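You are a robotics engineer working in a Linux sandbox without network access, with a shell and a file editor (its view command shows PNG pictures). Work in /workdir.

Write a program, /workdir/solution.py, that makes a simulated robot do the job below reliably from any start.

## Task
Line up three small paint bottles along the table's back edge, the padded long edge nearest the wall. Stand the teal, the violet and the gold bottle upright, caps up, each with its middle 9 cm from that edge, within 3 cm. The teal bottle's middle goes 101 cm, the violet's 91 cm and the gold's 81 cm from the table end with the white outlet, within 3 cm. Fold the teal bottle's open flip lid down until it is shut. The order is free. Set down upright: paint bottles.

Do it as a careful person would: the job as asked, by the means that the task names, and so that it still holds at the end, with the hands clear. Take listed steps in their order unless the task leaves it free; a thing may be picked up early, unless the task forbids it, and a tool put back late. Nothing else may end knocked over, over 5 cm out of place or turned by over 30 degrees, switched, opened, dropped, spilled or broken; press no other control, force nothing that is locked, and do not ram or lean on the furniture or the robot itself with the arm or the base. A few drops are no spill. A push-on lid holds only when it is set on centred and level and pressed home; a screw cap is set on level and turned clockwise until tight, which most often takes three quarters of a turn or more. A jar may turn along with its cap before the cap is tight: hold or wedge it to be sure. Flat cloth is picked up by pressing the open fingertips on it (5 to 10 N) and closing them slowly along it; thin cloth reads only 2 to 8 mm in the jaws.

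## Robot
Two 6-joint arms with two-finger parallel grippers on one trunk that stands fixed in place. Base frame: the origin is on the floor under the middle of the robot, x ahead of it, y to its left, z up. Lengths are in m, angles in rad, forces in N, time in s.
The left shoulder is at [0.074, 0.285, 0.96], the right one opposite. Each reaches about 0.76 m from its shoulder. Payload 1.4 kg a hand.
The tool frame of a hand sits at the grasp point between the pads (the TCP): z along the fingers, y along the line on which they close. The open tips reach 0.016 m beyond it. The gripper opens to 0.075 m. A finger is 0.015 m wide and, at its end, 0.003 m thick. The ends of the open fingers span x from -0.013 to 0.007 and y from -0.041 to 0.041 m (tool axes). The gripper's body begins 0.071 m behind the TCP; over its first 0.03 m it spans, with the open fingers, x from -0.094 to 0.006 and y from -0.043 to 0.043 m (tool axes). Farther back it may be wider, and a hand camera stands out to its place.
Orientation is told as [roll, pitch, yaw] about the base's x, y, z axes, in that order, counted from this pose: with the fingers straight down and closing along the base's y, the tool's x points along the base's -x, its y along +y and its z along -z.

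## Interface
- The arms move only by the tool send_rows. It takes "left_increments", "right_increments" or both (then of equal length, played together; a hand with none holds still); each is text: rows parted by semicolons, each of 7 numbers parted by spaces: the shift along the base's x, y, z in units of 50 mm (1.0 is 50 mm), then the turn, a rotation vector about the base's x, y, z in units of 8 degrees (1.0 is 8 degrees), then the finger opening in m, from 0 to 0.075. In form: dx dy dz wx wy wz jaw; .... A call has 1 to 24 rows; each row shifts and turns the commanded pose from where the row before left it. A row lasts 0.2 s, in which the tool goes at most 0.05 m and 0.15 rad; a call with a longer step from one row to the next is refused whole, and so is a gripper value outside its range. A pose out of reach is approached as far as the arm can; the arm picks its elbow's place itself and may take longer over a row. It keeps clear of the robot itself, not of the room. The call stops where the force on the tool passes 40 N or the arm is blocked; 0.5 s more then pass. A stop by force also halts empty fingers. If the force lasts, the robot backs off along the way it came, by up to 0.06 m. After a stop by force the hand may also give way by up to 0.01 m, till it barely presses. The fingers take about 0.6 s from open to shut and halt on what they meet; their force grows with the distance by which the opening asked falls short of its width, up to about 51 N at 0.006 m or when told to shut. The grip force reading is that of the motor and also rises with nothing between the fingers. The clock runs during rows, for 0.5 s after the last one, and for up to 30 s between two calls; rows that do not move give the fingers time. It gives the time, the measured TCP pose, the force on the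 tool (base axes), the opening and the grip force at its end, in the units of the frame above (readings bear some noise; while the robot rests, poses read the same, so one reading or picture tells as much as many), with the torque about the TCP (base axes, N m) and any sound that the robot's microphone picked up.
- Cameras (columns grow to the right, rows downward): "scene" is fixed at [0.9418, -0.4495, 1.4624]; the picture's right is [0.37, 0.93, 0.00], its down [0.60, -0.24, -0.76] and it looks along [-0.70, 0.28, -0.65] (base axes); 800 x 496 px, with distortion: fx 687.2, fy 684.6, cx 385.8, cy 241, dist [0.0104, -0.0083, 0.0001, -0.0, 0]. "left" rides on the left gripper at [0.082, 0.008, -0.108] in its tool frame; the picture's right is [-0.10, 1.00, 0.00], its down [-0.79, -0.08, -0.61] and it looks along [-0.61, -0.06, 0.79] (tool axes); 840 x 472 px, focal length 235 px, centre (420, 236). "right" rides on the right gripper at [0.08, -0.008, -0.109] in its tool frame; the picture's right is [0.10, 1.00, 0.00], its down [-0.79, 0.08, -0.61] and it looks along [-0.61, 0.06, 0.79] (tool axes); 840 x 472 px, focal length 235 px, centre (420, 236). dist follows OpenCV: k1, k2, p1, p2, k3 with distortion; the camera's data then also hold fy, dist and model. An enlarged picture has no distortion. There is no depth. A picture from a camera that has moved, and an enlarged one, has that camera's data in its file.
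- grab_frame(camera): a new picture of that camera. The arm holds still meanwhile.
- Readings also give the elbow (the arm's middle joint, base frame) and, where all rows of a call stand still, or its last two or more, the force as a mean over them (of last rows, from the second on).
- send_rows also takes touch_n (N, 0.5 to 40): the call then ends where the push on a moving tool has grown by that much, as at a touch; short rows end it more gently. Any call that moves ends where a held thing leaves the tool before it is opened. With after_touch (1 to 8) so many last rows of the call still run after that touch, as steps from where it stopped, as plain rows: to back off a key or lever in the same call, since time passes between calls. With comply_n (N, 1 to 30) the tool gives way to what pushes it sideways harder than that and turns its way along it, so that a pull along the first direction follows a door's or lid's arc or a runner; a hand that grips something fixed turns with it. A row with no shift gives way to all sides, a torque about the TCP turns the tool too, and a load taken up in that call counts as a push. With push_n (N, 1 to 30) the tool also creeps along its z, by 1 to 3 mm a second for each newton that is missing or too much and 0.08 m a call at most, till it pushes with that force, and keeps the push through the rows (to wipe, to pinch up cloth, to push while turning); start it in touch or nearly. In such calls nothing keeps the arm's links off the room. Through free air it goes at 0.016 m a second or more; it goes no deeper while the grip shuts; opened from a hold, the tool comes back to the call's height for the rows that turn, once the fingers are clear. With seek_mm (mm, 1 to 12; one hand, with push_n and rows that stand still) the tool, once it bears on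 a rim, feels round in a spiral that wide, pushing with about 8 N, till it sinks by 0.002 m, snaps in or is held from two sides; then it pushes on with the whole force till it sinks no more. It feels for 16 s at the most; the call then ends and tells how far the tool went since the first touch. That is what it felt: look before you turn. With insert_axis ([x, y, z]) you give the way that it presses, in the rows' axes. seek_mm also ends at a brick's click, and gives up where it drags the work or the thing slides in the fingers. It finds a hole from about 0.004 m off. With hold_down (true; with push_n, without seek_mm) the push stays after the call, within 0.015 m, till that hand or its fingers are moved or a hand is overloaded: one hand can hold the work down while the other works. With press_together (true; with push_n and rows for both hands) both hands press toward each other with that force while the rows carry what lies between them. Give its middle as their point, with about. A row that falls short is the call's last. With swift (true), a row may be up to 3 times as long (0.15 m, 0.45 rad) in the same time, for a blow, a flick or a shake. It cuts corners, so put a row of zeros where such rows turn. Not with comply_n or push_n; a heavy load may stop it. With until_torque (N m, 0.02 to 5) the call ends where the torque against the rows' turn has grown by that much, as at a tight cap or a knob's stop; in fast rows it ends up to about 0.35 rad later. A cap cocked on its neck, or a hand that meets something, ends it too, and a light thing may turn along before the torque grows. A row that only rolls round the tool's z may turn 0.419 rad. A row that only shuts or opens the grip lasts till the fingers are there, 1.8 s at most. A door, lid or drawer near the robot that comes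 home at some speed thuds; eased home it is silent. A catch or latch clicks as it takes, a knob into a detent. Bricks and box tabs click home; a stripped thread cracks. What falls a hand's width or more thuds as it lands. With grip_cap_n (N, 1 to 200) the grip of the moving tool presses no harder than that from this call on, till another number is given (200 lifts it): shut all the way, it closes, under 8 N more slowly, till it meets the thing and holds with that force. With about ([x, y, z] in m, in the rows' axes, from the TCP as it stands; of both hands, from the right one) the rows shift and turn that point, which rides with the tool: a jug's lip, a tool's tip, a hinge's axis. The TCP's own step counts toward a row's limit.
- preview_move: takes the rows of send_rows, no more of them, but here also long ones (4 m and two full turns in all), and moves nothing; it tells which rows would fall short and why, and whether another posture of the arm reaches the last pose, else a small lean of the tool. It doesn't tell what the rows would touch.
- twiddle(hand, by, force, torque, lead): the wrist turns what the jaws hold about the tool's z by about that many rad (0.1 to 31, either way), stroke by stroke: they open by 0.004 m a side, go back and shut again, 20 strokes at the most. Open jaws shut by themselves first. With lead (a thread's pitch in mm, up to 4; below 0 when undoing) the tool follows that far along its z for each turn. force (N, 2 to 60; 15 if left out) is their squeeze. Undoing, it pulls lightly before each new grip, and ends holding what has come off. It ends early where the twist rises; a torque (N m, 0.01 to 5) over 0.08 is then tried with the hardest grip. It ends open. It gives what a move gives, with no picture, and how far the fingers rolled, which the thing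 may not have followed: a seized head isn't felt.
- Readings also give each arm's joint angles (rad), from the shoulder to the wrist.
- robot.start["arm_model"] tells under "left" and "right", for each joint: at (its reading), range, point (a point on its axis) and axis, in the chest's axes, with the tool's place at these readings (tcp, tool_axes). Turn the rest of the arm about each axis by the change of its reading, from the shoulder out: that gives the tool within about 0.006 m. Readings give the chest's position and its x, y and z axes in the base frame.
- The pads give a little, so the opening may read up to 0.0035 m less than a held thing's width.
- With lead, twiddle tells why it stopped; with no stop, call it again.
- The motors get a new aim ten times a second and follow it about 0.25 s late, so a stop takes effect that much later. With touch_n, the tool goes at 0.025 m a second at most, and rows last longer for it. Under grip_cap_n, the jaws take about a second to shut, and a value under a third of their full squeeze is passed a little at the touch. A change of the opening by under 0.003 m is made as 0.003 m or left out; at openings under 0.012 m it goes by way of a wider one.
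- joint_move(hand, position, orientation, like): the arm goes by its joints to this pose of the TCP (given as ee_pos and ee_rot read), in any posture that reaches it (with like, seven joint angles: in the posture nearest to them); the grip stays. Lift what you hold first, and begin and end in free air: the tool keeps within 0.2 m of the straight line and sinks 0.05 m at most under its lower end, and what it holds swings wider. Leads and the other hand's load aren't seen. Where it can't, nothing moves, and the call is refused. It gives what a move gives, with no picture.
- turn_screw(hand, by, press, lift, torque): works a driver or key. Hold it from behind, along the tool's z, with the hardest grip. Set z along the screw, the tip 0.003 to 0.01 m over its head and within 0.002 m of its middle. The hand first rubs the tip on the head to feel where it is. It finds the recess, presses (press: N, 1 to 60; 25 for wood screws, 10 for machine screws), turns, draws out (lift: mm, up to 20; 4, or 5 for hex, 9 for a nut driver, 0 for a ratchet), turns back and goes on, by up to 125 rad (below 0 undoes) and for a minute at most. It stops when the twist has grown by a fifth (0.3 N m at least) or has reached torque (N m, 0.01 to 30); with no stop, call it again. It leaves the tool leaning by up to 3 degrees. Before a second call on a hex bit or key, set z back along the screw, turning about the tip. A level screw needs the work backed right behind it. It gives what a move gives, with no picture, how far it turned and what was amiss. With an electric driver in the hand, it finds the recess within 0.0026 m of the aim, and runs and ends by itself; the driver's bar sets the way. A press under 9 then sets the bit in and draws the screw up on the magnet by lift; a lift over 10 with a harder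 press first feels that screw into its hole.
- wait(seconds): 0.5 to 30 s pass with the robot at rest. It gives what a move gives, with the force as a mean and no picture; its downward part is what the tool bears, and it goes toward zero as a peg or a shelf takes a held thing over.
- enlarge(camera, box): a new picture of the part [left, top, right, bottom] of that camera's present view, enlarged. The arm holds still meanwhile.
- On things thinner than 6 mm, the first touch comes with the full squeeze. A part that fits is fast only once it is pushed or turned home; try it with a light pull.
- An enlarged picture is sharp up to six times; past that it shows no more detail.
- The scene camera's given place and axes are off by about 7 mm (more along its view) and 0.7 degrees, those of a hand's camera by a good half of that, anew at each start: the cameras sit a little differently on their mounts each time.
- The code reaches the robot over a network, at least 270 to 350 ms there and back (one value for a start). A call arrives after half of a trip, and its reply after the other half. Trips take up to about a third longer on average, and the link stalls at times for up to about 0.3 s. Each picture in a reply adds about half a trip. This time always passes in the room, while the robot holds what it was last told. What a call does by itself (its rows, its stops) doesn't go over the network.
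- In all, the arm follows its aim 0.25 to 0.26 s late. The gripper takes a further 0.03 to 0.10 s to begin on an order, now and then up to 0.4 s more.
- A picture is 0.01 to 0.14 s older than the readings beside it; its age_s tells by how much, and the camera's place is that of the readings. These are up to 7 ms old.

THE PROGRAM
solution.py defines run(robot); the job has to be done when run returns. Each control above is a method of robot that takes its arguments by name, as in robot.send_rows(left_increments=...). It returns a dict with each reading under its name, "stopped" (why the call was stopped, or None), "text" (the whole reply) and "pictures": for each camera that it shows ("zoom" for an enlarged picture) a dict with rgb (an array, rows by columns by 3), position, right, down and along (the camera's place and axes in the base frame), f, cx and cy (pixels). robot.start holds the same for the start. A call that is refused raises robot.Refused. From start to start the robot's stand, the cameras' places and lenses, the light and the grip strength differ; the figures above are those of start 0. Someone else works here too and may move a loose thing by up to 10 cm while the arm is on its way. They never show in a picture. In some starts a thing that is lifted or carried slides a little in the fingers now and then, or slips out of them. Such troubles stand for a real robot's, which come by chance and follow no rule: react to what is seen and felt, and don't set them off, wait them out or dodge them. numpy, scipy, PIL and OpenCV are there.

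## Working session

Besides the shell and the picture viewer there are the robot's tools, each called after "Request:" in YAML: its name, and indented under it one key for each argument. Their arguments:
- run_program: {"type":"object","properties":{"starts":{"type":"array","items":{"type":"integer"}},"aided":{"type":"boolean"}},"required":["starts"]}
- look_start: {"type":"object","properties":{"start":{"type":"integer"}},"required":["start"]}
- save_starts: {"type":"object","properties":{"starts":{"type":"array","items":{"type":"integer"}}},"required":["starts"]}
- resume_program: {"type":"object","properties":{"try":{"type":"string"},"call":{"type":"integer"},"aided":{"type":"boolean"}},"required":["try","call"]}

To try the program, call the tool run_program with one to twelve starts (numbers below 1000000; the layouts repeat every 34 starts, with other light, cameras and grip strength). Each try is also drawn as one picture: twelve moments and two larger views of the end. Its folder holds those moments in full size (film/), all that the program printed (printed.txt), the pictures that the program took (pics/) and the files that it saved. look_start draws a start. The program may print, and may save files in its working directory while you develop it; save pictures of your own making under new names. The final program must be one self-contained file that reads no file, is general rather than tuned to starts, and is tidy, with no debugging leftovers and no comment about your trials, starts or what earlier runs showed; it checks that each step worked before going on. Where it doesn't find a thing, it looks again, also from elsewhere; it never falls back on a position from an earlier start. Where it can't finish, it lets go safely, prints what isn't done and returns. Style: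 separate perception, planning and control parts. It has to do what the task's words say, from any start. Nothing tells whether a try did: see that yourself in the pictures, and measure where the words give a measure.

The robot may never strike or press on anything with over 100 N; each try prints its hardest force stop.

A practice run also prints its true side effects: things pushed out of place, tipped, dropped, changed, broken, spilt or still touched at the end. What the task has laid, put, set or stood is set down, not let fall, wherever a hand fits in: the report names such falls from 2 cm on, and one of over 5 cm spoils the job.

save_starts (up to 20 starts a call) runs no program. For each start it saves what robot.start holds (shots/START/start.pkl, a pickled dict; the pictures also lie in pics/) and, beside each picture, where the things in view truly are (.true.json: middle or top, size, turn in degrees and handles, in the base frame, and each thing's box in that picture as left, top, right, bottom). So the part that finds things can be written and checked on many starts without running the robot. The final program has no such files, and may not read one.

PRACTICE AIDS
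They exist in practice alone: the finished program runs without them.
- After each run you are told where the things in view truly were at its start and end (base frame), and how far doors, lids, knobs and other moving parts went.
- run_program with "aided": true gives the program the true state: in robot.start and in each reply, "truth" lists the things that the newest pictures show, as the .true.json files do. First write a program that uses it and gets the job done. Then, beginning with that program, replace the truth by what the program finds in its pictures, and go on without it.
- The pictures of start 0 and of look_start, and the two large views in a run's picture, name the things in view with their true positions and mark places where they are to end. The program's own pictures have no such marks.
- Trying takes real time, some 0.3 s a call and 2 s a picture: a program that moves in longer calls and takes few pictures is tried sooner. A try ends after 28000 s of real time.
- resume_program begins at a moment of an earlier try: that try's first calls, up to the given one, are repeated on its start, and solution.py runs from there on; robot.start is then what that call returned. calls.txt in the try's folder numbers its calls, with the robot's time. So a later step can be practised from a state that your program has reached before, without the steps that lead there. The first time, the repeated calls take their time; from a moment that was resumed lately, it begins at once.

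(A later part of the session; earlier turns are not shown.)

```bash
cd /workdir && cat src/00_head.py src/10_robot.py src/20_view.py
```

```text
"""Stands the teal, violet and gold paint bottles along the table's back edge and shuts the teal lid.

Parts: geometry and robot model, perception, planning, control, and the job itself.
Lengths are in m, forces in N, angles in rad unless a name or a comment says degrees.
"""
import copy
import itertools
from dataclasses import dataclass, replace
from functools import cached_property

import cv2
import numpy as np
from scipy import ndimage
from scipy.spatial.transform import Rotation

# The job: how far each bottle stands from the back edge and from the end with the outlet.
FROM_EDGE = 0.09
FROM_END = {"gold": 0.81, "violet": 0.91, "teal": 1.01}
OPEN_LID = "teal"

# The bottle, by height over its foot.
RADIUS = 0.0165
MIDDLE = 0.048
CAP_RADIUS = 0.013
HINGE_HEIGHT = 0.099
LENGTH = 0.1035

HANDS = ("left", "right")
X, Y, UP = np.eye(3)


# =====================================================================================
# Geometry
# =====================================================================================

def turn(vector):
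    """Rotation matrix (or matrices) of a rotation vector."""
    return Rotation.from_rotvec(vector).as_matrix()


def turn_vector(matrix):
    return Rotation.from_matrix(matrix).as_rotvec()


def unit(v):
    return v / np.maximum(np.linalg.norm(v, axis=-1, keepdims=True), 1e-9)


def level(heading):
    """Level unit vector(s) of a heading in degrees."""
    a = np.radians(heading)
    return np.stack([np.cos(a), np.sin(a), np.zeros_like(a)], -1)


def heading_of(v):
    return np.degrees(np.arctan2(v[..., 1], v[..., 0]))


def wrap(degrees):
    return (degrees + 180.0) % 360.0 - 180.0


def nearest_rotation(matrix):
    u, _, vt = np.linalg.svd(matrix)
    return u @ vt


FINGERS_DOWN = np.diag([-1.0, 1.0, -1.0])


def posture(heading, pitch):
    """Tool axes, from degrees. Pitch 0 is fingers down; below 0 they point toward the heading
    with the camera beneath them, above 0 away from it with the camera above them."""
    ahead, pitch = level(heading), np.radians(pitch)[..., None]
    x, z = -np.cos(pitch) * ahead + np.sin(pitch) * UP, -np.sin(pitch) * ahead - np.cos(pitch) * UP
    return np.stack([x, np.cross(z, x), z], -1)


# =====================================================================================
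# Robot model
# =====================================================================================

JOINTS = [0, 1, 3, 4, 5, 6]     # the third of the seven readings is no joint
WIDEST = 0.075
FINGERTIP = np.array([0.007, 0.0, 0.016])   # the end of the fingers' straight edge, on the camera's side


def other_than(hand):
    return HANDS[1 - HANDS.index(hand)]


def hand_balls(jaw):
    """The hand as balls: rows of x, y, z in the tool's frame and radius."""
    finger = [(-0.003, 0.002, 0.009, 0.007), (-0.005, 0.003, -0.006, 0.009), (-0.008, 0.005, -0.024, 0.012),
              (-0.010, 0.009, -0.048, 0.015), (-0.034, 0.009, -0.053, 0.014), (-0.056, 0.009, -0.058, 0.013),
              (-0.076, 0.009, -0.063, 0.012)]
    balls = [(x, side * (jaw / 2 + y), z, r) for x, y, z, r in finger for side in (-1, 1)]
    balls += [(x, y, -0.088, 0.022) for x in (-0.016, -0.044, -0.072) for y in (-0.023, 0.023)]
    balls += [(-0.044, 0, -0.115, 0.034), (-0.044, 0, -0.15, 0.036), (-0.06, 0, -0.185, 0.048),
              (-0.045, 0, -0.24, 0.045)]
    balls += [(x, 0, -0.108, 0.013) for x in (0.01, 0.035, 0.06)] + [(0.086, 0, -0.113, 0.02)]
    return np.array(balls)


class Arm:
    """Kinematics of one arm as its motors read it; every method takes many postures at once."""

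    def __init__(self, model, chest):
        self.home = np.array(model["at"])[JOINTS]
        self.limits = np.array(model["range"])[JOINTS]
        self.pivots = np.array(model["point"])[JOINTS] + chest
        self.axes = unit(np.array(model["axis"])[JOINTS])
        self.tool = np.array(model["tcp"]) + chest
        self.tool_axes = nearest_rotation(np.array(model["tool_axes"]).T)

    def forward(self, angles):
        """The tool's places and axes, and the joints' pivots and axes."""
        rotation, shift = np.eye(3)[None], np.zeros((len(angles), 3))
        pivots, axes = [], []
        for pivot, axis, change in zip(self.pivots, self.axes, (angles - self.home).T):
            pivots.append(rotation @ pivot + shift)
            rotation = rotation @ turn(change[:, None] * axis)
            axes.append(rotation @ axis)
            shift = pivots[-1] - rotation @ pivot
        return rotation @ self.tool + shift, rotation @ self.tool_axes, np.stack(pivots, 1), np.stack(axes, 1)

    def jacobian(self, angles, point=None):
        """How a point that rides on the tool shifts (rows 0 to 2) and turns (3 to 5) with each joint."""
        place, _, pivots, axes = self.forward(angles)
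        lever = (place if point is None else point)[:, None] - pivots
        return np.concatenate([np.cross(axes, lever), axes], 2).transpose(0, 2, 1)

    def inverse(self, places, orientations, angles, rounds=12):
        """Joint angles near the given ones, and their room to the limits (below 0: out of reach)."""
        scale = np.array([1, 1, 1, 0.2, 0.2, 0.2])
        for _ in range(rounds):
            place, axes, _, _ = self.forward(angles)
            miss = np.hstack([places - place, turn_vector(orientations @ axes.transpose(0, 2, 1))]) * scale
            if np.abs(miss).max() < 1e-4:
                break
            slope = self.jacobian(angles) * scale[:, None]
            normal = slope.transpose(0, 2, 1) @ slope + 2e-5 * np.eye(6)
            step = np.linalg.solve(normal, slope.transpose(0, 2, 1) @ miss[..., None])[..., 0]
            angles = np.clip(angles + step / np.maximum(1, np.abs(step).max(1, keepdims=True) / 0.5), *self.limits.T)
        room = np.minimum(angles - self.limits[:, 0], self.limits[:, 1] - angles).min(1)
        return angles, np.where(np.abs(miss).max(1) < 1e-3, room, -1.0)


# =====================================================================================
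# Perception: pictures
# =====================================================================================

# Where a hand camera sees its own gripper, in units of the focal length from the centre.
OWN_GRIPPER = np.array([[-.32, -.22], [.36, -.22], [.98, .36], [.72, 1.02], [-.72, 1.02], [-.83, .36]])


def ramp(x, low, high):
    """0 at low, 1 at high, straight in between."""
    return np.clip((x - low) / (high - low), 0.0, 1.0)


class View:
    """An undistorted picture with its camera's place."""

    def __init__(self, picture, hand=None):
        self.hand = hand
        self.origin = np.array(picture["position"], float)
        self.axes = nearest_rotation(np.array([picture[k] for k in ("right", "down", "along")]).T)
        self.focal = np.array([picture["f"], picture.get("fy", picture["f"])], float)
        self.centre = np.array([picture["cx"], picture["cy"]]) - 0.5
        self.rgb = np.ascontiguousarray(picture["rgb"], np.uint8)
        if np.any(picture.get("dist", 0)):
            matrix = np.diag([*self.focal, 1.0])
            matrix[:2, 2] = self.centre
            self.rgb = cv2.undistort(self.rgb, matrix, np.array(picture["dist"], float))
        self.size = np.array(self.rgb.shape[1::-1])

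    @cached_property
    def colours(self):
        """The picture with the bright, nearly grey things below the camera made white (1, 1, 1)."""
        rgb = cv2.GaussianBlur(self.rgb.astype(np.float32), (0, 0), 0.7) + 3.0
        rows, columns = np.mgrid[2:self.size[1]:4, 2:self.size[0]:4]
        below = self.rays(np.stack([columns, rows], -1))[..., 2] < -0.15
        pixels = rgb[rows, columns]
        pale = np.ptp(pixels, axis=-1) < 0.3 * pixels.max(-1)
        pixels = pixels[pale & below] if (pale & below).sum() > 200 else pixels.reshape(-1, 3)
        brightness = pixels.sum(1)
        return rgb / np.median(pixels[brightness >= np.percentile(brightness, 70)], axis=0)

    @cached_property
    def slopes(self):
        """For each pixel, the squares and the product of its colour slopes along columns and rows."""
        rgb = np.sqrt(self.colours)
        dx, dy = (cv2.Sobel(rgb, cv2.CV_32F, *order, scale=1 / 8) for order in ((1, 0), (0, 1)))
        return np.dstack([(dx * dx).sum(2), (dx * dy).sum(2), (dy * dy).sum(2)])

    def edge_fit(self, points, tangents):
        """From 0 to 1 for each row of points with their tangents: how sharp an edge runs along them."""
        step = self.project(points + tangents) - self.project(points)
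        length = np.linalg.norm(step, axis=-1) + 1e-9
        nx, ny = step[..., 1] / length, -step[..., 0] / length
        xx, xy, yy = np.moveaxis(self.sample(self.slopes, points), -1, 0)
        slope = np.sqrt(np.maximum(xx * nx * nx + 2 * xy * nx * ny + yy * ny * ny, 0))
        return np.average(slope / (slope + 0.04), weights=np.minimum(length, 20), axis=-1)

    def project(self, points):
        """Pixels of points; those behind the camera land far outside."""
        local = (points - self.origin) @ self.axes
        depth = local[..., 2:]
        return np.where(depth > 0.005, local[..., :2] / np.maximum(depth, 0.005) * self.focal + self.centre, -1e4)

    def rays(self, pixels):
        flat = (pixels - self.centre) / self.focal
        return unit(np.concatenate([flat, np.ones_like(flat[..., :1])], -1)) @ self.axes.T

    def on_level(self, pixels, height):
        """Where the pixels' rays meet a level plane; nan for those that don't."""
        rays = self.rays(pixels)
        with np.errstate(divide="ignore", invalid="ignore"):
            reach = (height - self.origin[2]) / rays[..., 2:]
        return self.origin + np.where(reach > 0, reach, np.nan) * rays

    def sample(self, image, points, outside=0.0):
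        """The image's values at the points' pixels."""
        pixels = self.project(points).astype(np.float32).reshape(-1, 2)
        count, width = len(pixels), 1024
        grid = np.pad(pixels, ((0, -count % width), (0, 0))).reshape(-1, width, 2)
        values = cv2.remap(image, grid, None, cv2.INTER_LINEAR, borderValue=(outside,) * 4)
        return values.reshape(-1, *image.shape[2:])[:count].reshape(points.shape[:-1] + image.shape[2:])

    def open_sight(self):
        """1 where the picture shows the room, 0 where it may show the camera's own gripper."""
        mask = np.ones(self.rgb.shape[:2], np.float32)
        if self.hand:
            cv2.fillPoly(mask, [np.int32(OWN_GRIPPER * self.focal + self.centre)], 0)
        return mask

    def segments(self, shortest=18):
        """Straight edges as pairs of pixels."""
        grey = np.uint8(255 * (cv2.cvtColor(self.rgb, cv2.COLOR_RGB2GRAY) / 255) ** 0.6)
        found = cv2.createLineSegmentDetector(cv2.LSD_REFINE_STD, 0.8, 0.6, 1.5).detect(grey)[0]
        ends = np.zeros((0, 2, 2)) if found is None else found.reshape(-1, 2, 2).astype(float)
        column, row = np.int32(np.clip(ends.mean(1), 0, self.size - 1)).T
        long_enough = np.linalg.norm(ends[:, 0] - ends[:, 1], axis=1) > shortest
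        return ends[long_enough & (self.open_sight()[row, column] > 0)]

    def misalignment(self, spread):
        """The turn that makes the room's straight edges run along the base's axes, with its
        information matrix. spread is how large a turn is to be expected."""
        ends = self.segments()
        if len(ends) < 3:
            return np.zeros(3), np.eye(3) / spread ** 2
        length = np.linalg.norm(ends[:, 0] - ends[:, 1], axis=1)
        normals = unit(np.cross(self.rays(ends[:, 0]), self.rays(ends[:, 1])))
        noise = np.radians(0.15) + 0.5 / length
        trials = np.array(list(itertools.product(np.linspace(-2, 2, 17) * spread, repeat=3)))
        off = np.abs(normals + np.cross(trials[:, None], normals)).min(2)
        votes = np.exp(-0.5 * off ** 2 / (noise ** 2 + (0.1 * spread) ** 2)) @ length
        correction = trials[np.argmax(votes * np.exp(-0.5 * (trials ** 2).sum(1) / (4 * spread) ** 2))]
        for tolerance in [2] * 4 + [1] * 8:
            turned = normals @ turn(correction).T
            direction = np.eye(3)[np.abs(turned).argmin(1)]
            off = (turned * direction).sum(1)
            weight = noise ** -2 / (1 + (off / (tolerance * noise)) ** 2) ** 2
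            slope = np.cross(turned, direction)
            information = (slope.T * weight) @ slope + np.eye(3) / spread ** 2
            step = np.linalg.solve(information, (slope.T * weight) @ off + correction / spread ** 2)
            correction = turn_vector(turn(-step) @ turn(correction))
        return correction, information
```

```bash
cd /workdir && cat src/22_bottle.py src/23_lid.py
```

```text
# =====================================================================================
# Perception: bottles
# =====================================================================================

PAINT, LABEL, CAP = range(3)
PAINT_HUE = {"teal": 188.0, "violet": 266.0, "gold": 39.0}
LABEL_SPAN = (0.008, 0.0495)
SHOULDER = 0.077
CAP_BASE = 0.0835


@dataclass(frozen=True)
class Bottle:
    colour: str
    middle: np.ndarray
    axis: np.ndarray            # from the foot to the cap
    lid_open: bool = False
    likeness: float = 0.0       # how well a picture bore it out
    fold: np.ndarray = None     # where seen: from the open lid's hinge across the cap

    @property
    def standing(self):
        return self.axis[2] > 0.9

    @property
    def top(self):
        return HINGE_HEIGHT if self.lid_open else LENGTH

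    @property
    def crown(self):
        return self.middle + (self.top - MIDDLE) * self.axis

    @property
    def balls(self):
        heights = np.arange(0.013, 0.125 if self.lid_open else 0.1, 0.0155)
        return np.c_[self.middle + np.outer(heights - MIDDLE, self.axis), np.full(len(heights), RADIUS + 0.001)]


def rest_height(axis):
    """How high the middle of a bottle with this axis lies over its lowest point."""
    rise = np.abs(axis[..., 2])
    return MIDDLE * rise + RADIUS * np.sqrt(np.maximum(1 - rise ** 2, 0))


def evidence(view, colour):
    """For each pixel, from -1 to 1: how much it looks like that paint, like label and like cap."""
    rgb = view.colours
    hue, saturation, value = cv2.split(cv2.cvtColor(rgb, cv2.COLOR_RGB2HSV))
    red, green, blue = cv2.split(cv2.GaussianBlur(rgb, (0, 0), 0.9))
    warmth, greenness = (red - blue) / green, 1 - (red + blue) / (2 * green)
    paint = ramp(np.abs(wrap(hue - PAINT_HUE[colour])), 20, 10) * ramp(saturation, 0.25, 0.45)
    label = ramp(np.abs(wrap(hue - 41)), 24, 14) * ramp(saturation, 0.08, 0.15) * ramp(saturation, 0.48, 0.34)
    cap = ramp(greenness, 0.01, 0.04) * ramp(np.abs(warmth + 0.04), 0.16, 0.1) * ramp(value, 0.9, 0.72)
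    glint = ramp(value, 1.15, 1.3)
    parts = np.maximum(paint, 0.5 * glint), label * ramp(value, 0.2, 0.4), cap * ramp(value, 0.12, 0.22)
    return [np.float32(2 * part - 1) for part in parts]


class Surface:
    """Points on the bottle's skin, to be laid over a picture at many trial poses at once."""

    def __init__(self, spacing, around, top=LENGTH):
        outline = [(0, 0, PAINT), (0, 0.015, PAINT), (0.0015, RADIUS, PAINT), (LABEL_SPAN[0], RADIUS, LABEL),
                   (LABEL_SPAN[1], RADIUS, PAINT), (SHOULDER, RADIUS, PAINT), (SHOULDER + 0.004, 0.0145, PAINT),
                   (CAP_BASE, 0.009, None), (CAP_BASE, CAP_RADIUS, CAP), (top, CAP_RADIUS, CAP), (top, 0, None)]
        rings = []
        for (h0, r0, part), (h1, r1, _) in zip(outline, outline[1:]):
            span = np.hypot(h1 - h0, r1 - r0)
            count = int(np.ceil(span / spacing))
            for t in (np.arange(count) + 0.5) / count if part is not None else ():
                rings.append((h0 + t * (h1 - h0), r0 + t * (r1 - r0), (r0 - r1) / span, (h1 - h0) / span,
                              span / count, part))
        height, radius, along, outward, width, part = np.repeat(np.array(rings), around, axis=0).T
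        angle = 2 * np.pi * ((np.arange(len(part)) % around) + 0.618 * (np.arange(len(part)) // around)) / around
        self.points = np.float32([radius * np.cos(angle), radius * np.sin(angle), height - MIDDLE]).T
        self.normals = np.float32([outward * np.cos(angle), outward * np.sin(angle), along]).T
        self.areas = np.float32(width * 2 * np.pi * radius / around)
        self.parts = [part == k for k in (PAINT, LABEL, CAP)]
        self.screens = [(top - 1e-4 - MIDDLE, CAP_RADIUS, part == PAINT), (0.092 - MIDDLE, CAP_RADIUS, part == PAINT),
                        (SHOULDER - MIDDLE, RADIUS, part == CAP)]

    def overlay(self, view, middles, axes):
        """The points at each pose, and how many pixels each of them covers."""
        to_camera = view.origin - middles
        up = (to_camera * axes).sum(-1)
        across = to_camera - up[:, None] * axes
        frames = np.stack([unit(across), np.cross(axes, unit(across)), axes], 1)
        sight = np.float32([np.linalg.norm(across, axis=1), 0 * up, up]).T[:, None] - self.points
        cover = np.maximum(np.einsum("knj,nj->kn", sight, self.normals), 0)
        cover *= self.areas * view.focal[0] ** 2 / np.einsum("knj,knj->kn", sight, sight) ** 1.5
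        for height, radius, hidden in self.screens:
            points, rays = self.points[hidden], sight[:, hidden]
            reach = (height - points[:, 2]) / (rays[..., 2] + 1e-9)
            miss = np.hypot(points[:, 0] + reach * rays[..., 0], points[:, 1] + reach * rays[..., 1])
            cover[:, hidden] *= np.where((reach > 0) & (reach < 1), ramp(miss, radius - 5e-4, radius + 5e-4), 1)
        return middles[:, None] + self.points @ frames, cover

    def match(self, view, maps, middles, axes):
        """For each pose and part: the evidence that it covers, and the pixels that it covers."""
        points, cover = self.overlay(view, middles, axes)
        sums = [(view.sample(image, points[:, part]) * cover[:, part]).sum(1) for image, part in zip(maps, self.parts)]
        return np.stack(sums, 1), np.stack([cover[:, part].sum(1) for part in self.parts], 1)


def outline(view, middles, axes, top):
    """Points and tangents on the bottle's visible edges, for many poses."""
    to_camera = view.origin - middles
    up = (to_camera * axes).sum(-1, keepdims=True)
    across = to_camera - up * axes
    distance = np.linalg.norm(across, axis=1, keepdims=True)
    frames = np.stack([unit(across), np.cross(axes, unit(across)), axes], 1)
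    points, tangents = [], []

    def add(radius, angle, height, d_angle, d_height):
        angle, height, d_angle, d_height = np.broadcast_arrays(angle, height, d_angle, d_height)
        cos, sin = radius * np.cos(angle), radius * np.sin(angle)
        points.append(np.stack([cos, sin, height - MIDDLE], -1))
        tangents.append(np.stack([-sin * d_angle, cos * d_angle, d_height], -1))

    t = (np.arange(24) + 0.5) / 24
    for radius, low, high, rings in ((RADIUS, 0.002, SHOULDER, (0.001, *LABEL_SPAN)),
                                     (CAP_RADIUS, CAP_BASE, top, (CAP_BASE,))):
        rim = np.arccos(np.minimum(radius / distance, 0.99))
        for side in (-rim, rim):
            add(radius, side, low + t * (high - low), 0.0, (high - low) / len(t))
        for height in rings:
            add(radius, rim * (2 * t - 1), height, 2 * rim / len(t), 0.0)
    from_above = up > top - MIDDLE
    add(CAP_RADIUS, rim * (2 * t - 1), top, 2 * rim / len(t), 0.0)
    add(CAP_RADIUS, np.pi + (np.pi - rim) * (2 * t - 1), top, from_above * 2 * (np.pi - rim) / len(t), 0.0)
    return middles[:, None] + np.concatenate(points, 1) @ frames, np.concatenate(tangents, 1) @ frames


def climb(score, start, spread, rounds=12, count=60):
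    """Maximises a score that takes many parameter rows at once, by the cross-entropy method."""
    random = np.random.default_rng(0)
    mean, shape = np.array(start, float), np.diag(np.square(spread))
    for _ in range(rounds):
        steps = random.standard_normal((count // 2, len(mean))) @ np.linalg.cholesky(shape).T
        steps = np.vstack([steps, -steps])
        best = steps[np.argsort(-score(mean + steps))[:count // 6]]
        mean = mean + best.mean(0)
        shape = 0.3 * shape + 0.7 * best.T @ best / len(best)
    return mean


def likeness(sums, pixels):
    """From 0 to 1: high only where paint, label and cap all show where they should."""
    shares = (sums + pixels + 1e-3) / (2 * pixels + 2e-3)
    weights = np.sqrt(pixels + 1e-9)
    return np.exp(np.average(np.log(np.maximum(shares, 0.02)), weights=weights, axis=-1))


def fit_bottle(view, maps, bottle, shifts, turns):
    """Fits the bottle to the picture, first by its colours and then by its edges.

    shifts and turns are the ways in which it may differ from the given one, each as large as is likely.
    """
    surface = Surface(0.002, 26, bottle.top)
    shifts, turns = np.reshape(shifts, (-1, 3)), np.reshape(turns, (-1, 3))
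    size = surface.match(view, maps, bottle.middle[None], bottle.axis[None])[1].sum()

    def poses(rows):
        return bottle.middle + rows[:, :len(shifts)] @ shifts, turn(rows[:, len(shifts):] @ turns) @ bottle.axis

    def by_colours(rows):
        return surface.match(view, maps, *poses(rows))[0].sum(1) / size - 0.01 * (rows ** 2).sum(1)

    def by_edges(rows):
        return view.edge_fit(*outline(view, *poses(rows), bottle.top)) + 0.3 * by_colours(rows)

    ways = len(shifts) + len(turns)
    rough = climb(by_colours, np.zeros(ways), np.ones(ways), rounds=8)
    middles, axes = poses(climb(by_edges, rough, np.full(ways, 0.35), rounds=10)[None])
    merit = likeness(*surface.match(view, maps, middles, axes)) * view.edge_fit(*outline(view, middles, axes, bottle.top))
    return replace(bottle, middle=middles[0], axis=axes[0], likeness=merit[0])


def find_bottle(view, colour, lid_open, table, area, table_doubt=0.005):
    """The best likeness of this bottle, lying or standing, in the area (lowest and highest x, y); or None."""
    maps = evidence(view, colour)
    spots = np.stack(np.meshgrid(*(np.arange(low, high, 0.008) for low, high in zip(*area)), table), -1).reshape(-1, 3)
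    middles, axes = [], []
    for height, ways in ((RADIUS, level(np.arange(0, 360, 20))), (0.07, UP[None])):
        painted = spots[view.sample(maps[PAINT], spots + height * UP, -1.0) > 0.3] + height * UP
        painted = painted[::1 + len(painted) // 400]
        middles.append((painted[:, None] - (0.07 - MIDDLE) * ways).reshape(-1, 3))
        axes.append(np.tile(ways, (len(painted), 1)))
    middles, axes = np.vstack(middles), np.vstack(axes)
    if not len(middles):
        return None
    rough = Surface(0.006, 8)
    merit = np.concatenate([likeness(*rough.match(view, maps, middles[i:i + 1000], axes[i:i + 1000]))
                            for i in range(0, len(middles), 1000)])
    found = []
    while len(found) < 3 and merit.max() > max([0.2] + [1.2 * bottle.likeness for bottle in found]):
        best = np.argmax(merit)
        guess = Bottle(colour, middles[best], axes[best], lid_open)
        sight = guess.middle - view.origin
        shifts = [0.007 * X, 0.007 * Y, table_doubt * sight / max(-sight[2], 0.3 * np.linalg.norm(sight))]
        found.append(fit_bottle(view, maps, guess, shifts, [] if guess.standing else 0.2 * UP))
        merit[(np.linalg.norm(middles - guess.middle, axis=1) < 0.03) & (axes @ guess.axis > 0.7)] = 0
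    return max(found, key=lambda bottle: bottle.likeness, default=None)


def is_like(bottle, other, distance, degrees):
    """Whether two poses differ by less than so much."""
    return np.linalg.norm(bottle.middle - other.middle) < distance and bottle.axis @ other.axis > np.cos(np.radians(degrees))


def fit_held(view, bottle, closing, upright):
    """Fits a bottle between the fingers, which close along the given direction.

    Its camera sees it nearly end on: the cap tells where it is. Where it hangs upright over
    the plain table, the first edge on the way from the table to the cap is its foot, and tells its lean.
    """
    maps = evidence(view, bottle.colour)

    def shifted(guess, scale):
        ways = np.array([0.009 * guess.axis, 0.006 * np.cross(closing, guess.axis), 0.003 * closing])
        return fit_bottle(view, maps, guess, scale * ways, [])

    bottle = shifted(bottle, 1.0)
    crown = bottle.crown
    side = np.sign((view.origin - crown) @ np.cross(closing, bottle.axis))
    axes = turn(side * np.radians(np.arange(-24, 13))[:, None] * closing) @ bottle.axis
    outward, arc = side * np.cross(closing, axes)[:, None], np.radians(np.arange(-32, 33, 4))[:, None]
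    feet = (crown - (bottle.top - 0.002) * axes)[:, None] + RADIUS * (np.cos(arc) * outward + np.sin(arc) * closing)
    sharpness = view.edge_fit(feet, 0.001 * (np.cos(arc) * closing - np.sin(arc) * outward))
    fits = [shifted(replace(bottle, middle=crown - (bottle.top - MIDDLE) * axes[k], axis=axes[k]), 0.4)
            for k in range(5, len(axes))
            if upright and sharpness[k] > 0.45 >= sharpness[k - 1] and sharpness[k - 5:k - 2].max() < 0.3]
    return next((fit for fit in fits if fit.likeness > 0.8 * bottle.likeness), bottle)


def find_lid(view, bottle):
    """The way in which the open lid folds, from its hinge across the cap; None if none stands up."""
    frame = np.linalg.svd(bottle.axis[None])[2][1:]
    bearing, angle = (np.radians(grid).reshape(-1, 1) for grid in np.meshgrid(np.arange(0, 360, 4), np.arange(45, 151, 7)))
    fold = np.hstack([np.cos(bearing), np.sin(bearing)]) @ frame
    out, across = np.cos(angle) * fold + np.sin(angle) * bottle.axis, np.cross(bottle.axis, fold)
    crown = bottle.middle + (HINGE_HEIGHT - MIDDLE) * bottle.axis
    centres, back = crown + CAP_RADIUS * (out - fold) + 0.001 * out, np.cross(out, across)
    t = np.linspace(0, 2 * np.pi, 36, endpoint=False)[:, None]
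    spokes = np.cos(t) * out[:, None] + np.sin(t) * across[:, None]
    facing = (back * unit(view.origin - centres)).sum(1)
    rims = [centres[:, None] + depth * back[:, None] + CAP_RADIUS * spokes for depth in (0, LENGTH - HINGE_HEIGHT)]
    tangents = np.cross(back[:, None], spokes) * CAP_RADIUS * t[1]
    edges = sum(view.edge_fit(rim, tangents) for rim in rims) / 2

    grey = evidence(view, bottle.colour)[CAP].copy()
    cap = crown + CAP_RADIUS * np.hstack([np.cos(t), np.sin(t)]) @ frame
    cap = view.project(np.vstack([cap, cap + (CAP_BASE - HINGE_HEIGHT) * bottle.axis]))
    cv2.fillConvexPoly(grey, cv2.convexHull(np.int32(np.round(cap))), 0.0)
    disc = np.concatenate([centres[:, None] + 0.002 * back[:, None] + r * spokes for r in (0.005, 0.009, 0.0115)], 1)
    merit = view.sample(grey, disc).mean(1) * (0.25 + 0.75 * np.abs(facing)) * edges
    best = np.argmax(merit)
    return fold[best] if merit[best] > 0.09 else None
```

```bash
cd /workdir && cat src/24_table.py src/26_survey.py
```

```text
# =====================================================================================
# Perception: fingertips, table and clutter
# =====================================================================================

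def fingertip_pixel(view, light, tip, base):
    """The pixel at which the finger ends that is expected from base to tip, dark against the light; None if unclear."""
    zoom, reach = 3, 45
    corner = np.int32(view.project(tip)) - reach
    patch = light[corner[1]:corner[1] + 2 * reach, corner[0]:corner[0] + 2 * reach]
    dark = cv2.resize(patch, None, fx=zoom, fy=zoom, interpolation=cv2.INTER_CUBIC) < 0.5
    blobs, _ = ndimage.label(dark)
    column, row = np.int32((view.project(base) - corner) * zoom)
    rows, columns = np.nonzero((blobs == blobs[row, column]) & dark)
    if len(rows) < 1000 or np.ptp(columns[rows < rows.min() + 4 * zoom]) > 9 * zoom:
        return None
    end = rows < rows.min() + 1.5 * zoom
    pixel = corner + (np.array([columns[end].mean(), rows[end].mean()]) + 0.5) / zoom - 0.5
    return pixel if np.linalg.norm(pixel - view.project(tip)) < 25 else None


def table_border(view, height, inward, offsets, stretch):
    """Looks for the straight border between the bright top and the darker room.

    inward is the level direction across the border onto the top. The border is sought at the given
    offsets along it, and followed over the stretch (places along the other level axis).
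    Returns its offset and the length over which it shows, or None.
    """
    along = np.abs(np.cross(UP, inward))
    grid = offsets[:, None, None] * inward + stretch[None, :, None] * along + height * UP
    light = np.log(view.sample(view.colours[..., 1].copy(), grid, 1.0))
    seen = view.sample(view.open_sight(), grid) > 0.99
    spacing = offsets[1] - offsets[0]
    near, far = int(round(0.003 / spacing)), int(round(0.015 / spacing))

    def beside(steps):
        return np.roll(light, -steps, axis=0)

    inside = np.minimum(beside(near), beside(far))
    outside = np.maximum(beside(-near), beside(-far))
    shows = ramp(inside - outside, 0.12, 0.3) * ramp(inside, np.log(0.55), np.log(0.7))
    shows *= np.roll(seen, far, axis=0) & np.roll(seen, -far, axis=0)
    shows[:far] = shows[-far:] = 0
    length = shows.sum(1) * abs(stretch[1] - stretch[0])
    if length.max() < 0.05:
        return None
    peaks = np.flatnonzero((length == ndimage.maximum_filter1d(length, 2 * far)) & (length > 0.6 * length.max()))
    band = slice(peaks[0] - near, peaks[0] + near + 1)
    steepness = np.maximum((np.exp(beside(1)) - np.exp(beside(-1)))[band] @ shows[peaks[0]], 0) ** 3
    return np.average(offsets[band], weights=steepness + 1e-12), length[peaks[0]]


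def shows_outlet(view, corner, side):
    """Whether a plug, a small black lump with white all round it, sits near this corner of the table."""
    steps = np.arange(0.0, 0.2, 0.002)
    grid = corner + steps[:, None, None] * X - side * steps[None, :, None] * Y + 0.05 * UP
    light = view.sample(view.colours.max(2), grid, 0.5)
    black = ndimage.binary_opening(light < 0.35, np.ones((5, 5)))
    blobs, count = ndimage.label(black)
    for blob in (blobs == k for k in range(1, count + 1)):
        ring = ndimage.binary_dilation(blob, iterations=8) & ~ndimage.binary_dilation(blob, iterations=3)
        if 60 < blob.sum() < 900 and np.mean(light[ring] > 0.6) > 0.65:
            return True
    return False


def bare_table(view, height, edge):
    """1 where the picture shows the bare top: the smooth, pale parts that reach to its back edge."""
    value = view.colours.max(2)
    smooth = view.slopes[..., 0] + view.slopes[..., 2] < 0.022 ** 2
    smooth &= (value > 0.45) & (view.colours.min(2) > 0.6 * value) & (view.open_sight() > 0)
    blobs, count = ndimage.label(ndimage.binary_opening(smooth, np.ones((3, 3))))
    strip = np.stack(np.meshgrid(edge + np.array([0.02, 0.04, 0.08]), np.arange(-0.6, 0.6, 0.005), height), -1)
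    pixels = np.int32(np.round(view.project(strip.reshape(-1, 3))))
    columns, rows = pixels[((pixels >= 0) & (pixels < view.size)).all(1)].T
    hits = np.bincount(blobs[rows, columns], minlength=count + 1)
    bare = ndimage.binary_closing((hits[blobs] >= 10) & (blobs > 0), np.ones((5, 5)))
    return np.float32(ndimage.binary_dilation(bare))


class Clutter:
    """What may stand on the table: all the room through which no camera has seen the bare top."""

    CELL = 0.008
    LOWEST = 0.045      # lower things are not told from shadows

    def __init__(self, views, height, edge, bottles):
        self.corner = np.array([edge + 0.02, -0.7, height])
        cells = np.stack(np.meshgrid(*(np.arange(0.5, count) for count in (60, 175, 36)), indexing="ij"), -1)
        points = self.corner + self.CELL * cells
        filled = np.ones(points.shape[:3], bool)
        for view in views:
            filled &= view.sample(bare_table(view, height, edge), points) < 0.5
            for bottle in bottles:      # these are known better, and so is the room that they hide
                near = np.linalg.norm(points[..., :2] - bottle.middle[:2], axis=-1) < 0.085
                sight = bottle.balls[:, :3] - view.origin
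                beside = (sight ** 2).sum(1) - (unit(points[near] - view.origin) @ sight.T) ** 2
                filled[near] &= beside.min(1) > 0.026 ** 2
        filled = np.logical_and.accumulate(filled, axis=2)
        filled &= ndimage.binary_opening(filled[..., int(self.LOWEST / self.CELL)], np.ones((2, 2)))[..., None]
        self.distances = self.CELL * (ndimage.distance_transform_edt(~np.pad(filled, 20)) - 0.5)

    def distance(self, points):
        cells = (points - self.corner) / self.CELL + 19.5
        return ndimage.map_coordinates(self.distances, np.moveaxis(cells, -1, 0), order=1, cval=0.15)


# =====================================================================================
# Perception: where the table is, and how the robot's readings are off
# =====================================================================================

class Survey:
    """One linear Gaussian estimate of the table, the bottles' places and the robot's own errors.

    The motors' readings are off by an unknown angle at each joint, and each camera by an unknown
    shift on its mount. Seeing the same things from several postures brings these to light.
    """

    def __init__(self, arms):
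        self.arms = arms
        priors = {"table": ([0.75], [0.04]), "edge": ([0.0], [1.0]), "end": ([0.0], [2.0]),
                  "scene shift": ([0] * 3, [0.006] * 3), "scene turn": ([0] * 3, np.radians([0.5] * 3))}
        for hand in HANDS:
            priors[hand + " joints"] = [0] * 6, np.radians([1.2, 3.0, 4.0, 5.0, 2.5, 3.5])
            priors[hand + " mount"] = [0] * 3, [0.0045, 0.0025, 0.0045]
        priors.update({colour: ([0, 0], [1.0, 1.0]) for colour in FROM_END})
        ends = np.cumsum([len(mean) for mean, _ in priors.values()])
        self.slots = {name: slice(end - len(priors[name][0]), end) for name, end in zip(priors, ends)}
        self.state = np.concatenate([mean for mean, _ in priors.values()]).astype(float)
        self.doubt = np.diag(np.concatenate([spread for _, spread in priors.values()]) ** 2)
        for hand, arm in arms.items():      # the fingertips are off by millimetres only
            self.observe(self.rows(hand + " joints", arm.jacobian(arm.home[None])[0, :3]), 0, 0.008 ** 2)

    def __getitem__(self, name):
        value = self.state[self.slots[name]]
        return value[0] if len(value) == 1 else value.copy()

    def rows(self, name, block):
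        block = np.atleast_2d(block)
        rows = np.zeros((len(block), len(self.state)))
        rows[:, self.slots[name]] = block
        return rows

    def observe(self, rows, value, noise):
        """Takes in that rows @ state is value, unless that is too far from what is known."""
        noise = noise * np.eye(len(rows)) if np.isscalar(noise) else noise
        surprise = value - rows @ self.state
        weight = np.linalg.inv(rows @ self.doubt @ rows.T + noise)
        if surprise @ weight @ surprise > 9 + 2 * len(rows):
            return False
        gain = self.doubt @ rows.T @ weight
        self.state = self.state + gain @ surprise
        self.doubt = self.doubt - gain @ rows @ self.doubt
        self.doubt = (self.doubt + self.doubt.T) / 2
        return True

    def forget(self, name):
        slot = self.slots[name]
        self.doubt[slot, :] = self.doubt[:, slot] = 0
        self.doubt[slot, slot] = np.eye(slot.stop - slot.start)

    def spread(self, name):
        return np.sqrt(np.diag(self.doubt)[self.slots[name]].max())

    def true_arm(self, hand):
        """The arm's model for true joint angles."""
        arm = copy.copy(self.arms[hand])
        arm.limits = arm.limits + self[hand + " joints"][:, None]
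        return arm

    def tool_error(self, hand, angles):
        """True minus read pose of the tool at these joint readings: shift and turn vector."""
        return self.arms[hand].jacobian(angles) @ self[hand + " joints"]

    def adopt(self, view, angles=None, tool=None, by_lines=True):
        """Corrects a new view's camera pose. A hand's view comes with its joint and tool readings."""
        view.read_origin = view.origin
        if view.hand:
            place, axes = tool
            slope = self.arms[view.hand].jacobian(angles[None], view.origin[None])[0]
            view.shift_rows = self.rows(view.hand + " joints", slope[:3]) + self.rows(view.hand + " mount", axes)
            turn_rows, play = self.rows(view.hand + " joints", slope[3:]), np.radians(0.7)
        else:
            view.shift_rows = self.rows("scene shift", np.eye(3))
            turn_rows, play = self.rows("scene turn", np.eye(3)), np.radians(0.3)
        correction = turn(turn_rows @ self.state)
        read_axes, view.axes = view.axes, correction @ view.axes
        if by_lines:
            spread = np.sqrt(np.diag(turn_rows @ self.doubt @ turn_rows.T).max() + play ** 2)
            rest, information = view.misalignment(spread)
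            correction = turn(rest) @ correction
            view.axes = correction @ read_axes
            noise = np.linalg.inv(information - 0.9 * np.eye(3) / spread ** 2) + play ** 2 * np.eye(3)
            self.observe(turn_rows, turn_vector(correction), noise)
        if view.hand:
            view.mount, view.tool_axes = (view.read_origin - place) @ axes, correction @ axes
        return self.locate(view)

    def locate(self, view):
        """Puts the view's camera where the newest estimate has it."""
        view.origin = view.read_origin + view.shift_rows @ self.state
        return view

    def tool_place(self, view):
        return view.origin - view.tool_axes @ (view.mount + self[view.hand + " mount"])

    def see_fingertip(self, view, tip, pixel):
        """tip, in the tool's frame, shows at this pixel."""
        across = np.linalg.svd((view.rays(pixel) @ view.tool_axes)[None])[2][1:]
        self.observe(self.rows(view.hand + " mount", across), across @ (tip - view.mount), 0.0007 ** 2)

    def see_border(self, view, name, inward, offset):
        """The table's edge or end shows at this offset along inward, on the table as now known."""
        slant = (offset - view.origin @ inward) / (self["table"] - view.origin[2])
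        rows = (self.rows(name, inward.sum()) - self.rows("table", slant) - (inward - slant * UP) @ view.shift_rows)
        value = offset + (rows - self.rows(name, inward.sum())) @ self.state
        noise = 0.003 ** 2 + (0.005 * (view.origin[2] - self["table"]) * (1 + slant ** 2)) ** 2
        return self.observe(rows, value, noise)

    def see_bottle(self, view, bottle):
        """Takes in a bottle at rest, and gives it back as the corrected camera now has it."""
        sight = bottle.middle - view.origin
        distance = np.linalg.norm(sight)
        blur = distance / view.focal[0]
        noise = (0.0025 ** 2 + (0.006 * distance) ** 2) * np.eye(3) + np.outer(sight, sight) * (30 * blur) ** 2
        rows = self.rows(bottle.colour, np.eye(3)[:, :2]) + self.rows("table", UP[:, None]) - view.shift_rows
        value = view.read_origin + sight - rest_height(bottle.axis) * UP
        if not self.observe(rows, value, noise):
            self.forget(bottle.colour)
            self.observe(rows, value, noise)
        return replace(bottle, middle=self.locate(view).origin + sight)
```

```bash
cd /workdir && cat src/28_eyes.py src/30_plan.py
```

```text
class Eyes:
    """Takes the pictures, finds things in them and keeps the survey up to date."""

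    SURE = 0.24     # the likeness from which a find counts

    def __init__(self, robot, survey, hands):
        self.robot, self.survey, self.hands = robot, survey, hands
        self.backdrops = {hand: 0.0 for hand in HANDS}      # each pixel at its brightest, with the jaws wide open

    def look(self, camera, by_lines=True, picture=None):
        picture = picture or self.robot.grab_frame(camera=camera)["pictures"][camera]
        if camera not in HANDS:
            return self.survey.adopt(View(picture))
        hand = self.hands[camera]
        view = self.survey.adopt(View(picture, camera), hand.angles, hand.read_tool, by_lines)
        if hand.read("grip_width") > WIDEST - 0.001:
            self.backdrops[camera] = np.maximum(self.backdrops[camera], view.colours.max(2))
        return view

    def note_fingertips(self, view):
        """Learns how the camera sits from where it sees its own wide open fingers."""
        place = self.survey.tool_place(view)
        for side in (-1, 1):
            tip = np.array([0.007, side * (WIDEST / 2 + 0.0015), 0.0135])
            base = tip + [-0.002, side * 0.004, -0.022]
            pixel = fingertip_pixel(view, self.backdrops[view.hand], *(place + view.tool_axes @ p for p in (tip, base)))
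            if pixel is not None:
                self.survey.see_fingertip(view, tip, pixel)

    def note_edge(self, view):
        """Measures the table's back edge, the one toward the robot, where this view shows it."""
        survey = self.survey
        known = survey.spread("edge") < 0.1
        offsets = survey["edge"] + np.arange(-0.05, 0.05, 0.001) if known else np.arange(0.1, 0.6, 0.001)
        border = table_border(survey.locate(view), survey["table"], X, offsets, view.origin[1] + np.arange(-0.3, 0.3, 0.004))
        return border is not None and border[1] > 0.12 and survey.see_border(view, "edge", X, border[0])

    def find_end(self, view, side):
        """The table's end on that side as an offset for the survey, and whether it has the outlet; or None."""
        survey = self.survey
        offsets = -side * survey.locate(view).origin[1] + np.arange(-0.55, 0.1, 0.001)
        border = table_border(view, survey["table"], -side * Y, offsets, survey["edge"] + np.arange(0.0, 0.4, 0.004))
        if border is None:
            return None
        return border[0], shows_outlet(view, np.array([survey["edge"], -side * border[0], survey["table"]]), side)

    def find(self, view, colour, lid_open, around=None):
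        """The bottle at rest as this view shows it, anywhere on the table or around a place; or None."""
        survey = self.survey
        area = ([survey["edge"], -0.6], [survey["edge"] + 0.42, 0.6])
        if around is not None:
            area = around[:2] - 0.06, around[:2] + 0.06
        bottle = find_bottle(survey.locate(view), colour, lid_open, survey["table"], area, 0.004 + survey.spread("table"))
        if bottle is None or bottle.likeness < self.SURE or unit(view.origin - bottle.middle)[2] < 0.35:
            return None
        return bottle

    def find_all(self, views, lid_open):
        """The bottles by colour; for each, what most views agree on."""
        bottles = {}
        for colour in FROM_END:
            finds = [(view, self.find(view, colour, lid_open and colour == OPEN_LID)) for view in views]
            finds = [(view, bottle) for view, bottle in finds if bottle]
            groups = [[(view, other) for view, other in finds if is_like(bottle, other, 0.045, 25)] for _, bottle in finds]
            agreeing = max(groups, key=lambda group: sum(bottle.likeness for _, bottle in group), default=[])
            for view, bottle in sorted(agreeing, key=lambda find: find[1].likeness):
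                self.survey.see_bottle(view, bottle)
                bottles[colour] = bottle
        return {colour: replace(bottle, middle=np.r_[self.survey[colour], self.survey["table"] + rest_height(bottle.axis)])
                for colour, bottle in bottles.items()}

    def for_hand(self, view, bottle):
        """The bottle of this view with its lid, placed so that the hand's poses lead to it."""
        fold = find_lid(view, bottle) if bottle.lid_open else None
        slack = self.hands[view.hand].pose[:3] - self.survey.tool_place(view)
        return replace(bottle, middle=bottle.middle + slack, fold=fold)

    def sight(self, hand, expected, by_lines=True):
        """A close look at a bottle at rest; None if it isn't about where it was."""
        view = self.look(hand, by_lines)
        bottle = self.find(view, expected.colour, expected.lid_open, expected.middle)
        if bottle is None or not is_like(bottle, expected, 0.03, 15):
            return None
        return self.for_hand(view, self.survey.see_bottle(view, bottle))

    def sight_held(self, hand, expected, upright):
        """A look at the bottle in that hand; None if it doesn't show."""
        view = self.look(hand, by_lines=upright)
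        closing = view.tool_axes[:, 1]
        expected = replace(expected, axis=unit(expected.axis - closing * (closing @ expected.axis)))
        bottle = fit_held(view, expected, closing, upright)
        return self.for_hand(view, bottle) if bottle.likeness > 0.13 else None

    def sight_from_side(self, hand, expected):
        """A level look at a standing bottle that the other hand holds; None if it doesn't show."""
        view = self.look(hand, by_lines=False)
        maps = evidence(view, expected.colour)
        bottle = fit_bottle(view, maps, fit_bottle(view, maps, expected, 0.009 * np.eye(3), []), 0.004 * np.eye(3), [])
        return replace(self.for_hand(view, bottle), fold=expected.fold) if bottle.likeness > 0.13 else None


# =====================================================================================
# Planning
# =====================================================================================
# A pose of a hand is x, y, z, then heading and pitch in degrees; a path is a row of poses.

GRIP_OFFSET = 0.008     # the grasp point lies this far from the bottle's middle toward its cap
OPEN_JAW, PRESSING_JAW = 0.06, 0.008
HOVER, LIFT = 0.11, 0.022
LYING_PITCH, STANDING_PITCH = -40.0, 50.0   # a quarter turn apart, both with the hand clear of the table
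HEADINGS = np.arange(-175.0, 180.0, 10.0)
UNFIT = 100.0           # the cost of a path that collides or is out of reach


def shifted(pose, shift):
    return pose + np.concatenate([shift, np.zeros_like(shift[..., :2])], -1)


def backed_off(pose, distance):
    """The pose moved up and back along the fingers."""
    return shifted(pose, distance * unit(UP - posture(pose[..., 3], pose[..., 4])[..., 2]))


def grip_pose(bottle, heading, pitch):
    over_table = 0.0 if bottle.standing else 0.0025
    return np.r_[bottle.middle + GRIP_OFFSET * bottle.axis + over_table * UP, heading, pitch]


def carried(bottle, start, end):
    """The held bottle once the hand has gone from one pose to the other."""
    rotation = posture(*end[3:]) @ posture(*start[3:]).T
    return replace(bottle, middle=end[:3] + rotation @ (bottle.middle - start[:3]), axis=rotation @ bottle.axis,
                   fold=None if bottle.fold is None else rotation @ bottle.fold)


def release_pose(bottle, grasp, spot, heading, pitch):
    """The pose in which the bottle, held in the grasp, rests on this spot of the table."""
    turned = carried(bottle, grasp, np.array([0, 0, 0, heading, pitch]))
    return np.r_[spot + rest_height(turned.axis) * UP - turned.middle, heading, pitch]


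def folding_path(bottle, fold, heading, pitch):
    """Poses in which the shut fingers' end comes down behind the lid, folds it over and rests on its tab."""
    hinge, ahead = bottle.crown - CAP_RADIUS * fold, level(heading)
    tab = hinge + 0.031 * fold
    tips = [hinge - 0.06 * ahead + 0.09 * UP, hinge - 0.04 * ahead + 0.006 * UP, hinge - 0.012 * ahead + 0.015 * UP,
            tab + 0.015 * UP, tab + 0.003 * UP]
    return np.array([np.r_[tip - posture(heading, pitch) @ FINGERTIP, heading, pitch] for tip in tips])


def placed(balls, poses):
    """Balls given in the tool's frame, with the tool at these poses."""
    axes = posture(poses[..., 3], poses[..., 4])
    centres = poses[..., None, :3] + balls[:, :3] @ np.swapaxes(axes, -1, -2)
    return np.concatenate([centres, np.broadcast_to(balls[:, 3:], centres.shape[:-1] + (1,))], -1)


def gaps_between(balls, others):
    """For each of the balls, the gap to the nearest of the others."""
    squares = (balls[..., :3] ** 2).sum(-1)[..., None] + (others[:, :3] ** 2).sum(1) - 2 * balls[..., :3] @ others[:, :3].T
    return (np.sqrt(np.maximum(squares, 0)) - others[:, 3]).min(-1) - balls[..., 3]


def tightness(gaps):
    """The cost of a path from the gaps at its poses."""
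    squeeze = ramp(gaps, 0.04, 0.0) ** 2
    return 3 * squeeze.max(-1) + 3 * squeeze.mean(-1) + UNFIT * (1 - gaps.min(-1) / 0.02) * (gaps.min(-1) < 0.003)


@dataclass(frozen=True)
class Transfer:
    """One hand takes a bottle up and sets it down."""
    cost: float
    hand: str
    bottle: Bottle
    grasp: np.ndarray
    release: np.ndarray

    @property
    def outcome(self):
        return carried(self.bottle, self.grasp, self.release)


@dataclass(frozen=True)
class Folding:
    """One hand holds the standing bottle, and the other comes at its lid in this posture."""
    cost: float
    holder: str
    hold: np.ndarray
    presser: str
    heading: float
    pitch: float

    def cost_for(self, fold):
        askew = abs(wrap(heading_of(fold) - self.heading))
        return self.cost + (askew / 22) ** 2 + UNFIT * (askew > 36)


def cheapest(plans):
    return min(plans, key=lambda plan: plan.cost, default=None)


class Planner:
    """Chooses hands, grasps and paths for the table as last seen."""

    def __init__(self, survey, hands, clutter, bottles):
        self.survey, self.hands, self.clutter, self.bottles = survey, hands, clutter, bottles

    def obstacles(self, hand, without=None):
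        """Balls for the other hand and the bottles; a lying one may be brushed."""
        other = self.hands[other_than(hand)]
        bottles = [bottle.balls - [0, 0, 0, 0 if bottle.standing else 0.008]
                   for colour, bottle in self.bottles.items() if colour != without]
        return np.vstack([placed(hand_balls(other.jaw), other.pose), *bottles])

    def judge(self, hand, paths, jaw, obstacles, load=np.zeros((0, 4))):
        """A cost for each path, from how near it comes to things and to the joints' limits."""
        arm, axes = self.survey.true_arm(hand), posture(paths[..., 3], paths[..., 4])
        angles, room = np.tile(self.hands[hand].true_angles, (len(paths), 1)), np.inf
        for k in range(paths.shape[1]):
            angles, free = arm.inverse(paths[:, k, :3], axes[:, k], angles, rounds=10 if k else 40)
            room = np.minimum(room, free)
        balls = placed(np.vstack([hand_balls(jaw), load]), paths)
        gaps = np.minimum(self.clutter.distance(balls[..., :3]) - balls[..., 3], gaps_between(balls, obstacles))
        over_table = np.maximum(balls[..., 2] - self.survey["table"], self.survey["edge"] - balls[..., 0]) - balls[..., 3]
        body = slice(4, len(hand_balls(jaw)))       # the fingers' ends and the load are meant to reach the table
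        gaps = np.minimum(gaps.min(-1), over_table[..., body].min(-1) + 0.005)
        return tightness(gaps) + 2 * ramp(room, 0.35, 0.0) ** 2 + UNFIT * (room < 0.04)

    def route(self, hand, start, end, jaw, held=None):
        """The best path and its cost. held is the bottle in the hand, as it is at the start."""
        t = np.linspace(0, 1, 15)
        paces = [t, ramp(t, 0, 0.6), ramp(t, 0.4, 1)]
        arch = np.minimum(1, 4 * np.minimum(t, 1 - t))
        shapes = list(itertools.product(paces, paces, paces, (0.0, 0.04, 0.11)))
        paths = np.array([start + np.c_[way, way, t, heading, pitch] * (end - start) + np.outer(rise * arch, [0, 0, 1, 0, 0])
                          for way, heading, pitch, rise in shapes])
        load = np.zeros((0, 4))
        if held:
            load = np.c_[(held.balls[:, :3] - start[:3]) @ posture(*start[3:]), held.balls[:, 3]]
            lowest = placed(load, paths)[..., 2].min(-1) - RADIUS - self.survey["table"]
            paths[..., 2] += np.maximum(LIFT - lowest, 0) * arch
        cost = self.judge(hand, paths, 2 * RADIUS if held else jaw, self.obstacles(hand, held and held.colour), load)
        cost += [rise * (12 if held else 4) + 0.05 * sum(pace is not t for pace in paces) for *paces, rise in shapes]
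        return paths[np.argmin(cost)], cost.min()

    def open_ways(self, hand, poses, colour, most):
        """The best few of the poses for the open hand to come to and leave, with their costs."""
        paths = np.stack([backed_off(np.array(poses), distance) for distance in np.linspace(0, HOVER, 6)], 1)
        cost = self.judge(hand, paths, OPEN_JAW, self.obstacles(hand, colour))
        return [(cost[k], poses[k]) for k in np.argsort(cost)[:most] if cost[k] < UNFIT]

    def link(self, hand, bottle, pairs, tries=4):
        """Transfers for the most promising of these costs, grasps and releases."""
        for cost, grasp, release in sorted(pairs, key=lambda pair: pair[0])[:tries]:
            start, end = shifted(grasp, LIFT * UP), shifted(release, LIFT * UP)
            _, carrying = self.route(hand, start, end, 0.0, carried(bottle, grasp, start))
            if carrying < UNFIT:
                yield Transfer(cost + carrying, hand, bottle, grasp, release)

    def stand(self, bottle, spot):
        """The best transfer that stands the bottle on the spot, with an open lid turned to where it can be shut."""
        foldings = self.foldings(replace(bottle, middle=spot + MIDDLE * UP, axis=UP)) if bottle.fold is not None else []

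        def lid_cost(grasp, release):
            fold = carried(bottle, grasp, release).fold
            return min((folding.cost + abs(wrap(heading_of(fold) - folding.heading)) / 12 for folding in foldings), default=0)

        plans = []
        if bottle.standing:
            grips = [(itertools.product(HEADINGS, [pitch]), pitch) for pitch in (STANDING_PITCH, -STANDING_PITCH)]
        else:
            grips = [([(heading_of(-bottle.axis), LYING_PITCH)], STANDING_PITCH)]
        for postures, pitch in grips:
            poses = [grip_pose(bottle, *way) for way in postures]
            for hand in HANDS:
                pairs = []
                for taking, grasp in self.open_ways(hand, poses, bottle.colour, 5):
                    releases = [release_pose(bottle, grasp, spot, heading, pitch) for heading in HEADINGS]
                    pairs += [(taking + leaving + abs(release[3] - grasp[3]) / 200 + lid_cost(grasp, release), grasp, release)
                              for leaving, release in self.open_ways(hand, releases, bottle.colour, 12)]
                plans += self.link(hand, bottle, pairs)
        return cheapest(plans)

    def fetch(self, bottle, spot):
        """A transfer that lays a lying bottle where it can well be taken to be stood on the spot."""
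        along = heading_of(-bottle.axis)
        poses = [grip_pose(bottle, wrap(along + flip), pitch) for flip in (0, 180) for pitch in (10, -10, -25, -40)]
        layings = [(np.array([self.survey["edge"] + x, spot[1] + y, spot[2]]), heading) for x in (0.15, 0.21)
                   for y in np.arange(-0.12, 0.13, 0.04) for heading in (-35, 0, 35)]
        lying = [replace(bottle, middle=place + RADIUS * UP, axis=-level(heading)) for place, heading in layings]
        next_grasps = [grip_pose(laid, heading, LYING_PITCH) for laid, (_, heading) in zip(lying, layings)]
        promising = sorted((cost, next(k for k, pose in enumerate(next_grasps) if pose is grasp))
                           for hand in HANDS for cost, grasp in self.open_ways(hand, next_grasps, bottle.colour, 8))
        sequels = {k: self.stand(replace(lying[k], fold=None), spot) for _, k in promising}
        plans = []
        for hand in HANDS:
            pairs = []
            for taking, grasp in self.open_ways(hand, poses, bottle.colour, 3):
                for k in (k for k, sequel in sequels.items() if sequel):
                    place, heading = layings[k]
                    release = release_pose(bottle, grasp, place, wrap(grasp[3] + heading - along), grasp[4])
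                    pairs += [(taking + leaving + sequels[k].cost, grasp, release)
                              for leaving, _ in self.open_ways(hand, [release], bottle.colour, 1)]
            plans += self.link(hand, bottle, pairs)
        return cheapest(plans)

    def foldings(self, bottle):
        """The ways in which both hands can get at the standing bottle's lid."""
        found = []
        postures = list(itertools.product(HEADINGS, (-62.0, -70.0)))
        paths = np.array([folding_path(bottle, level(heading), heading, pitch) for heading, pitch in postures])
        for holder in HANDS:
            presser = other_than(holder)
            pressing = self.judge(presser, paths, PRESSING_JAW, self.obstacles(presser, bottle.colour))
            holds = [grip_pose(bottle, heading, STANDING_PITCH) for heading in HEADINGS]
            for holding, hold in self.open_ways(holder, holds, bottle.colour, 5):
                gaps = gaps_between(placed(hand_balls(PRESSING_JAW), paths), placed(hand_balls(2 * RADIUS), hold))
                costs = holding + pressing + tightness(gaps.min(-1))
                found += [Folding(cost, holder, hold, presser, *way) for cost, way in zip(costs, postures) if cost < UNFIT]
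        return found
```

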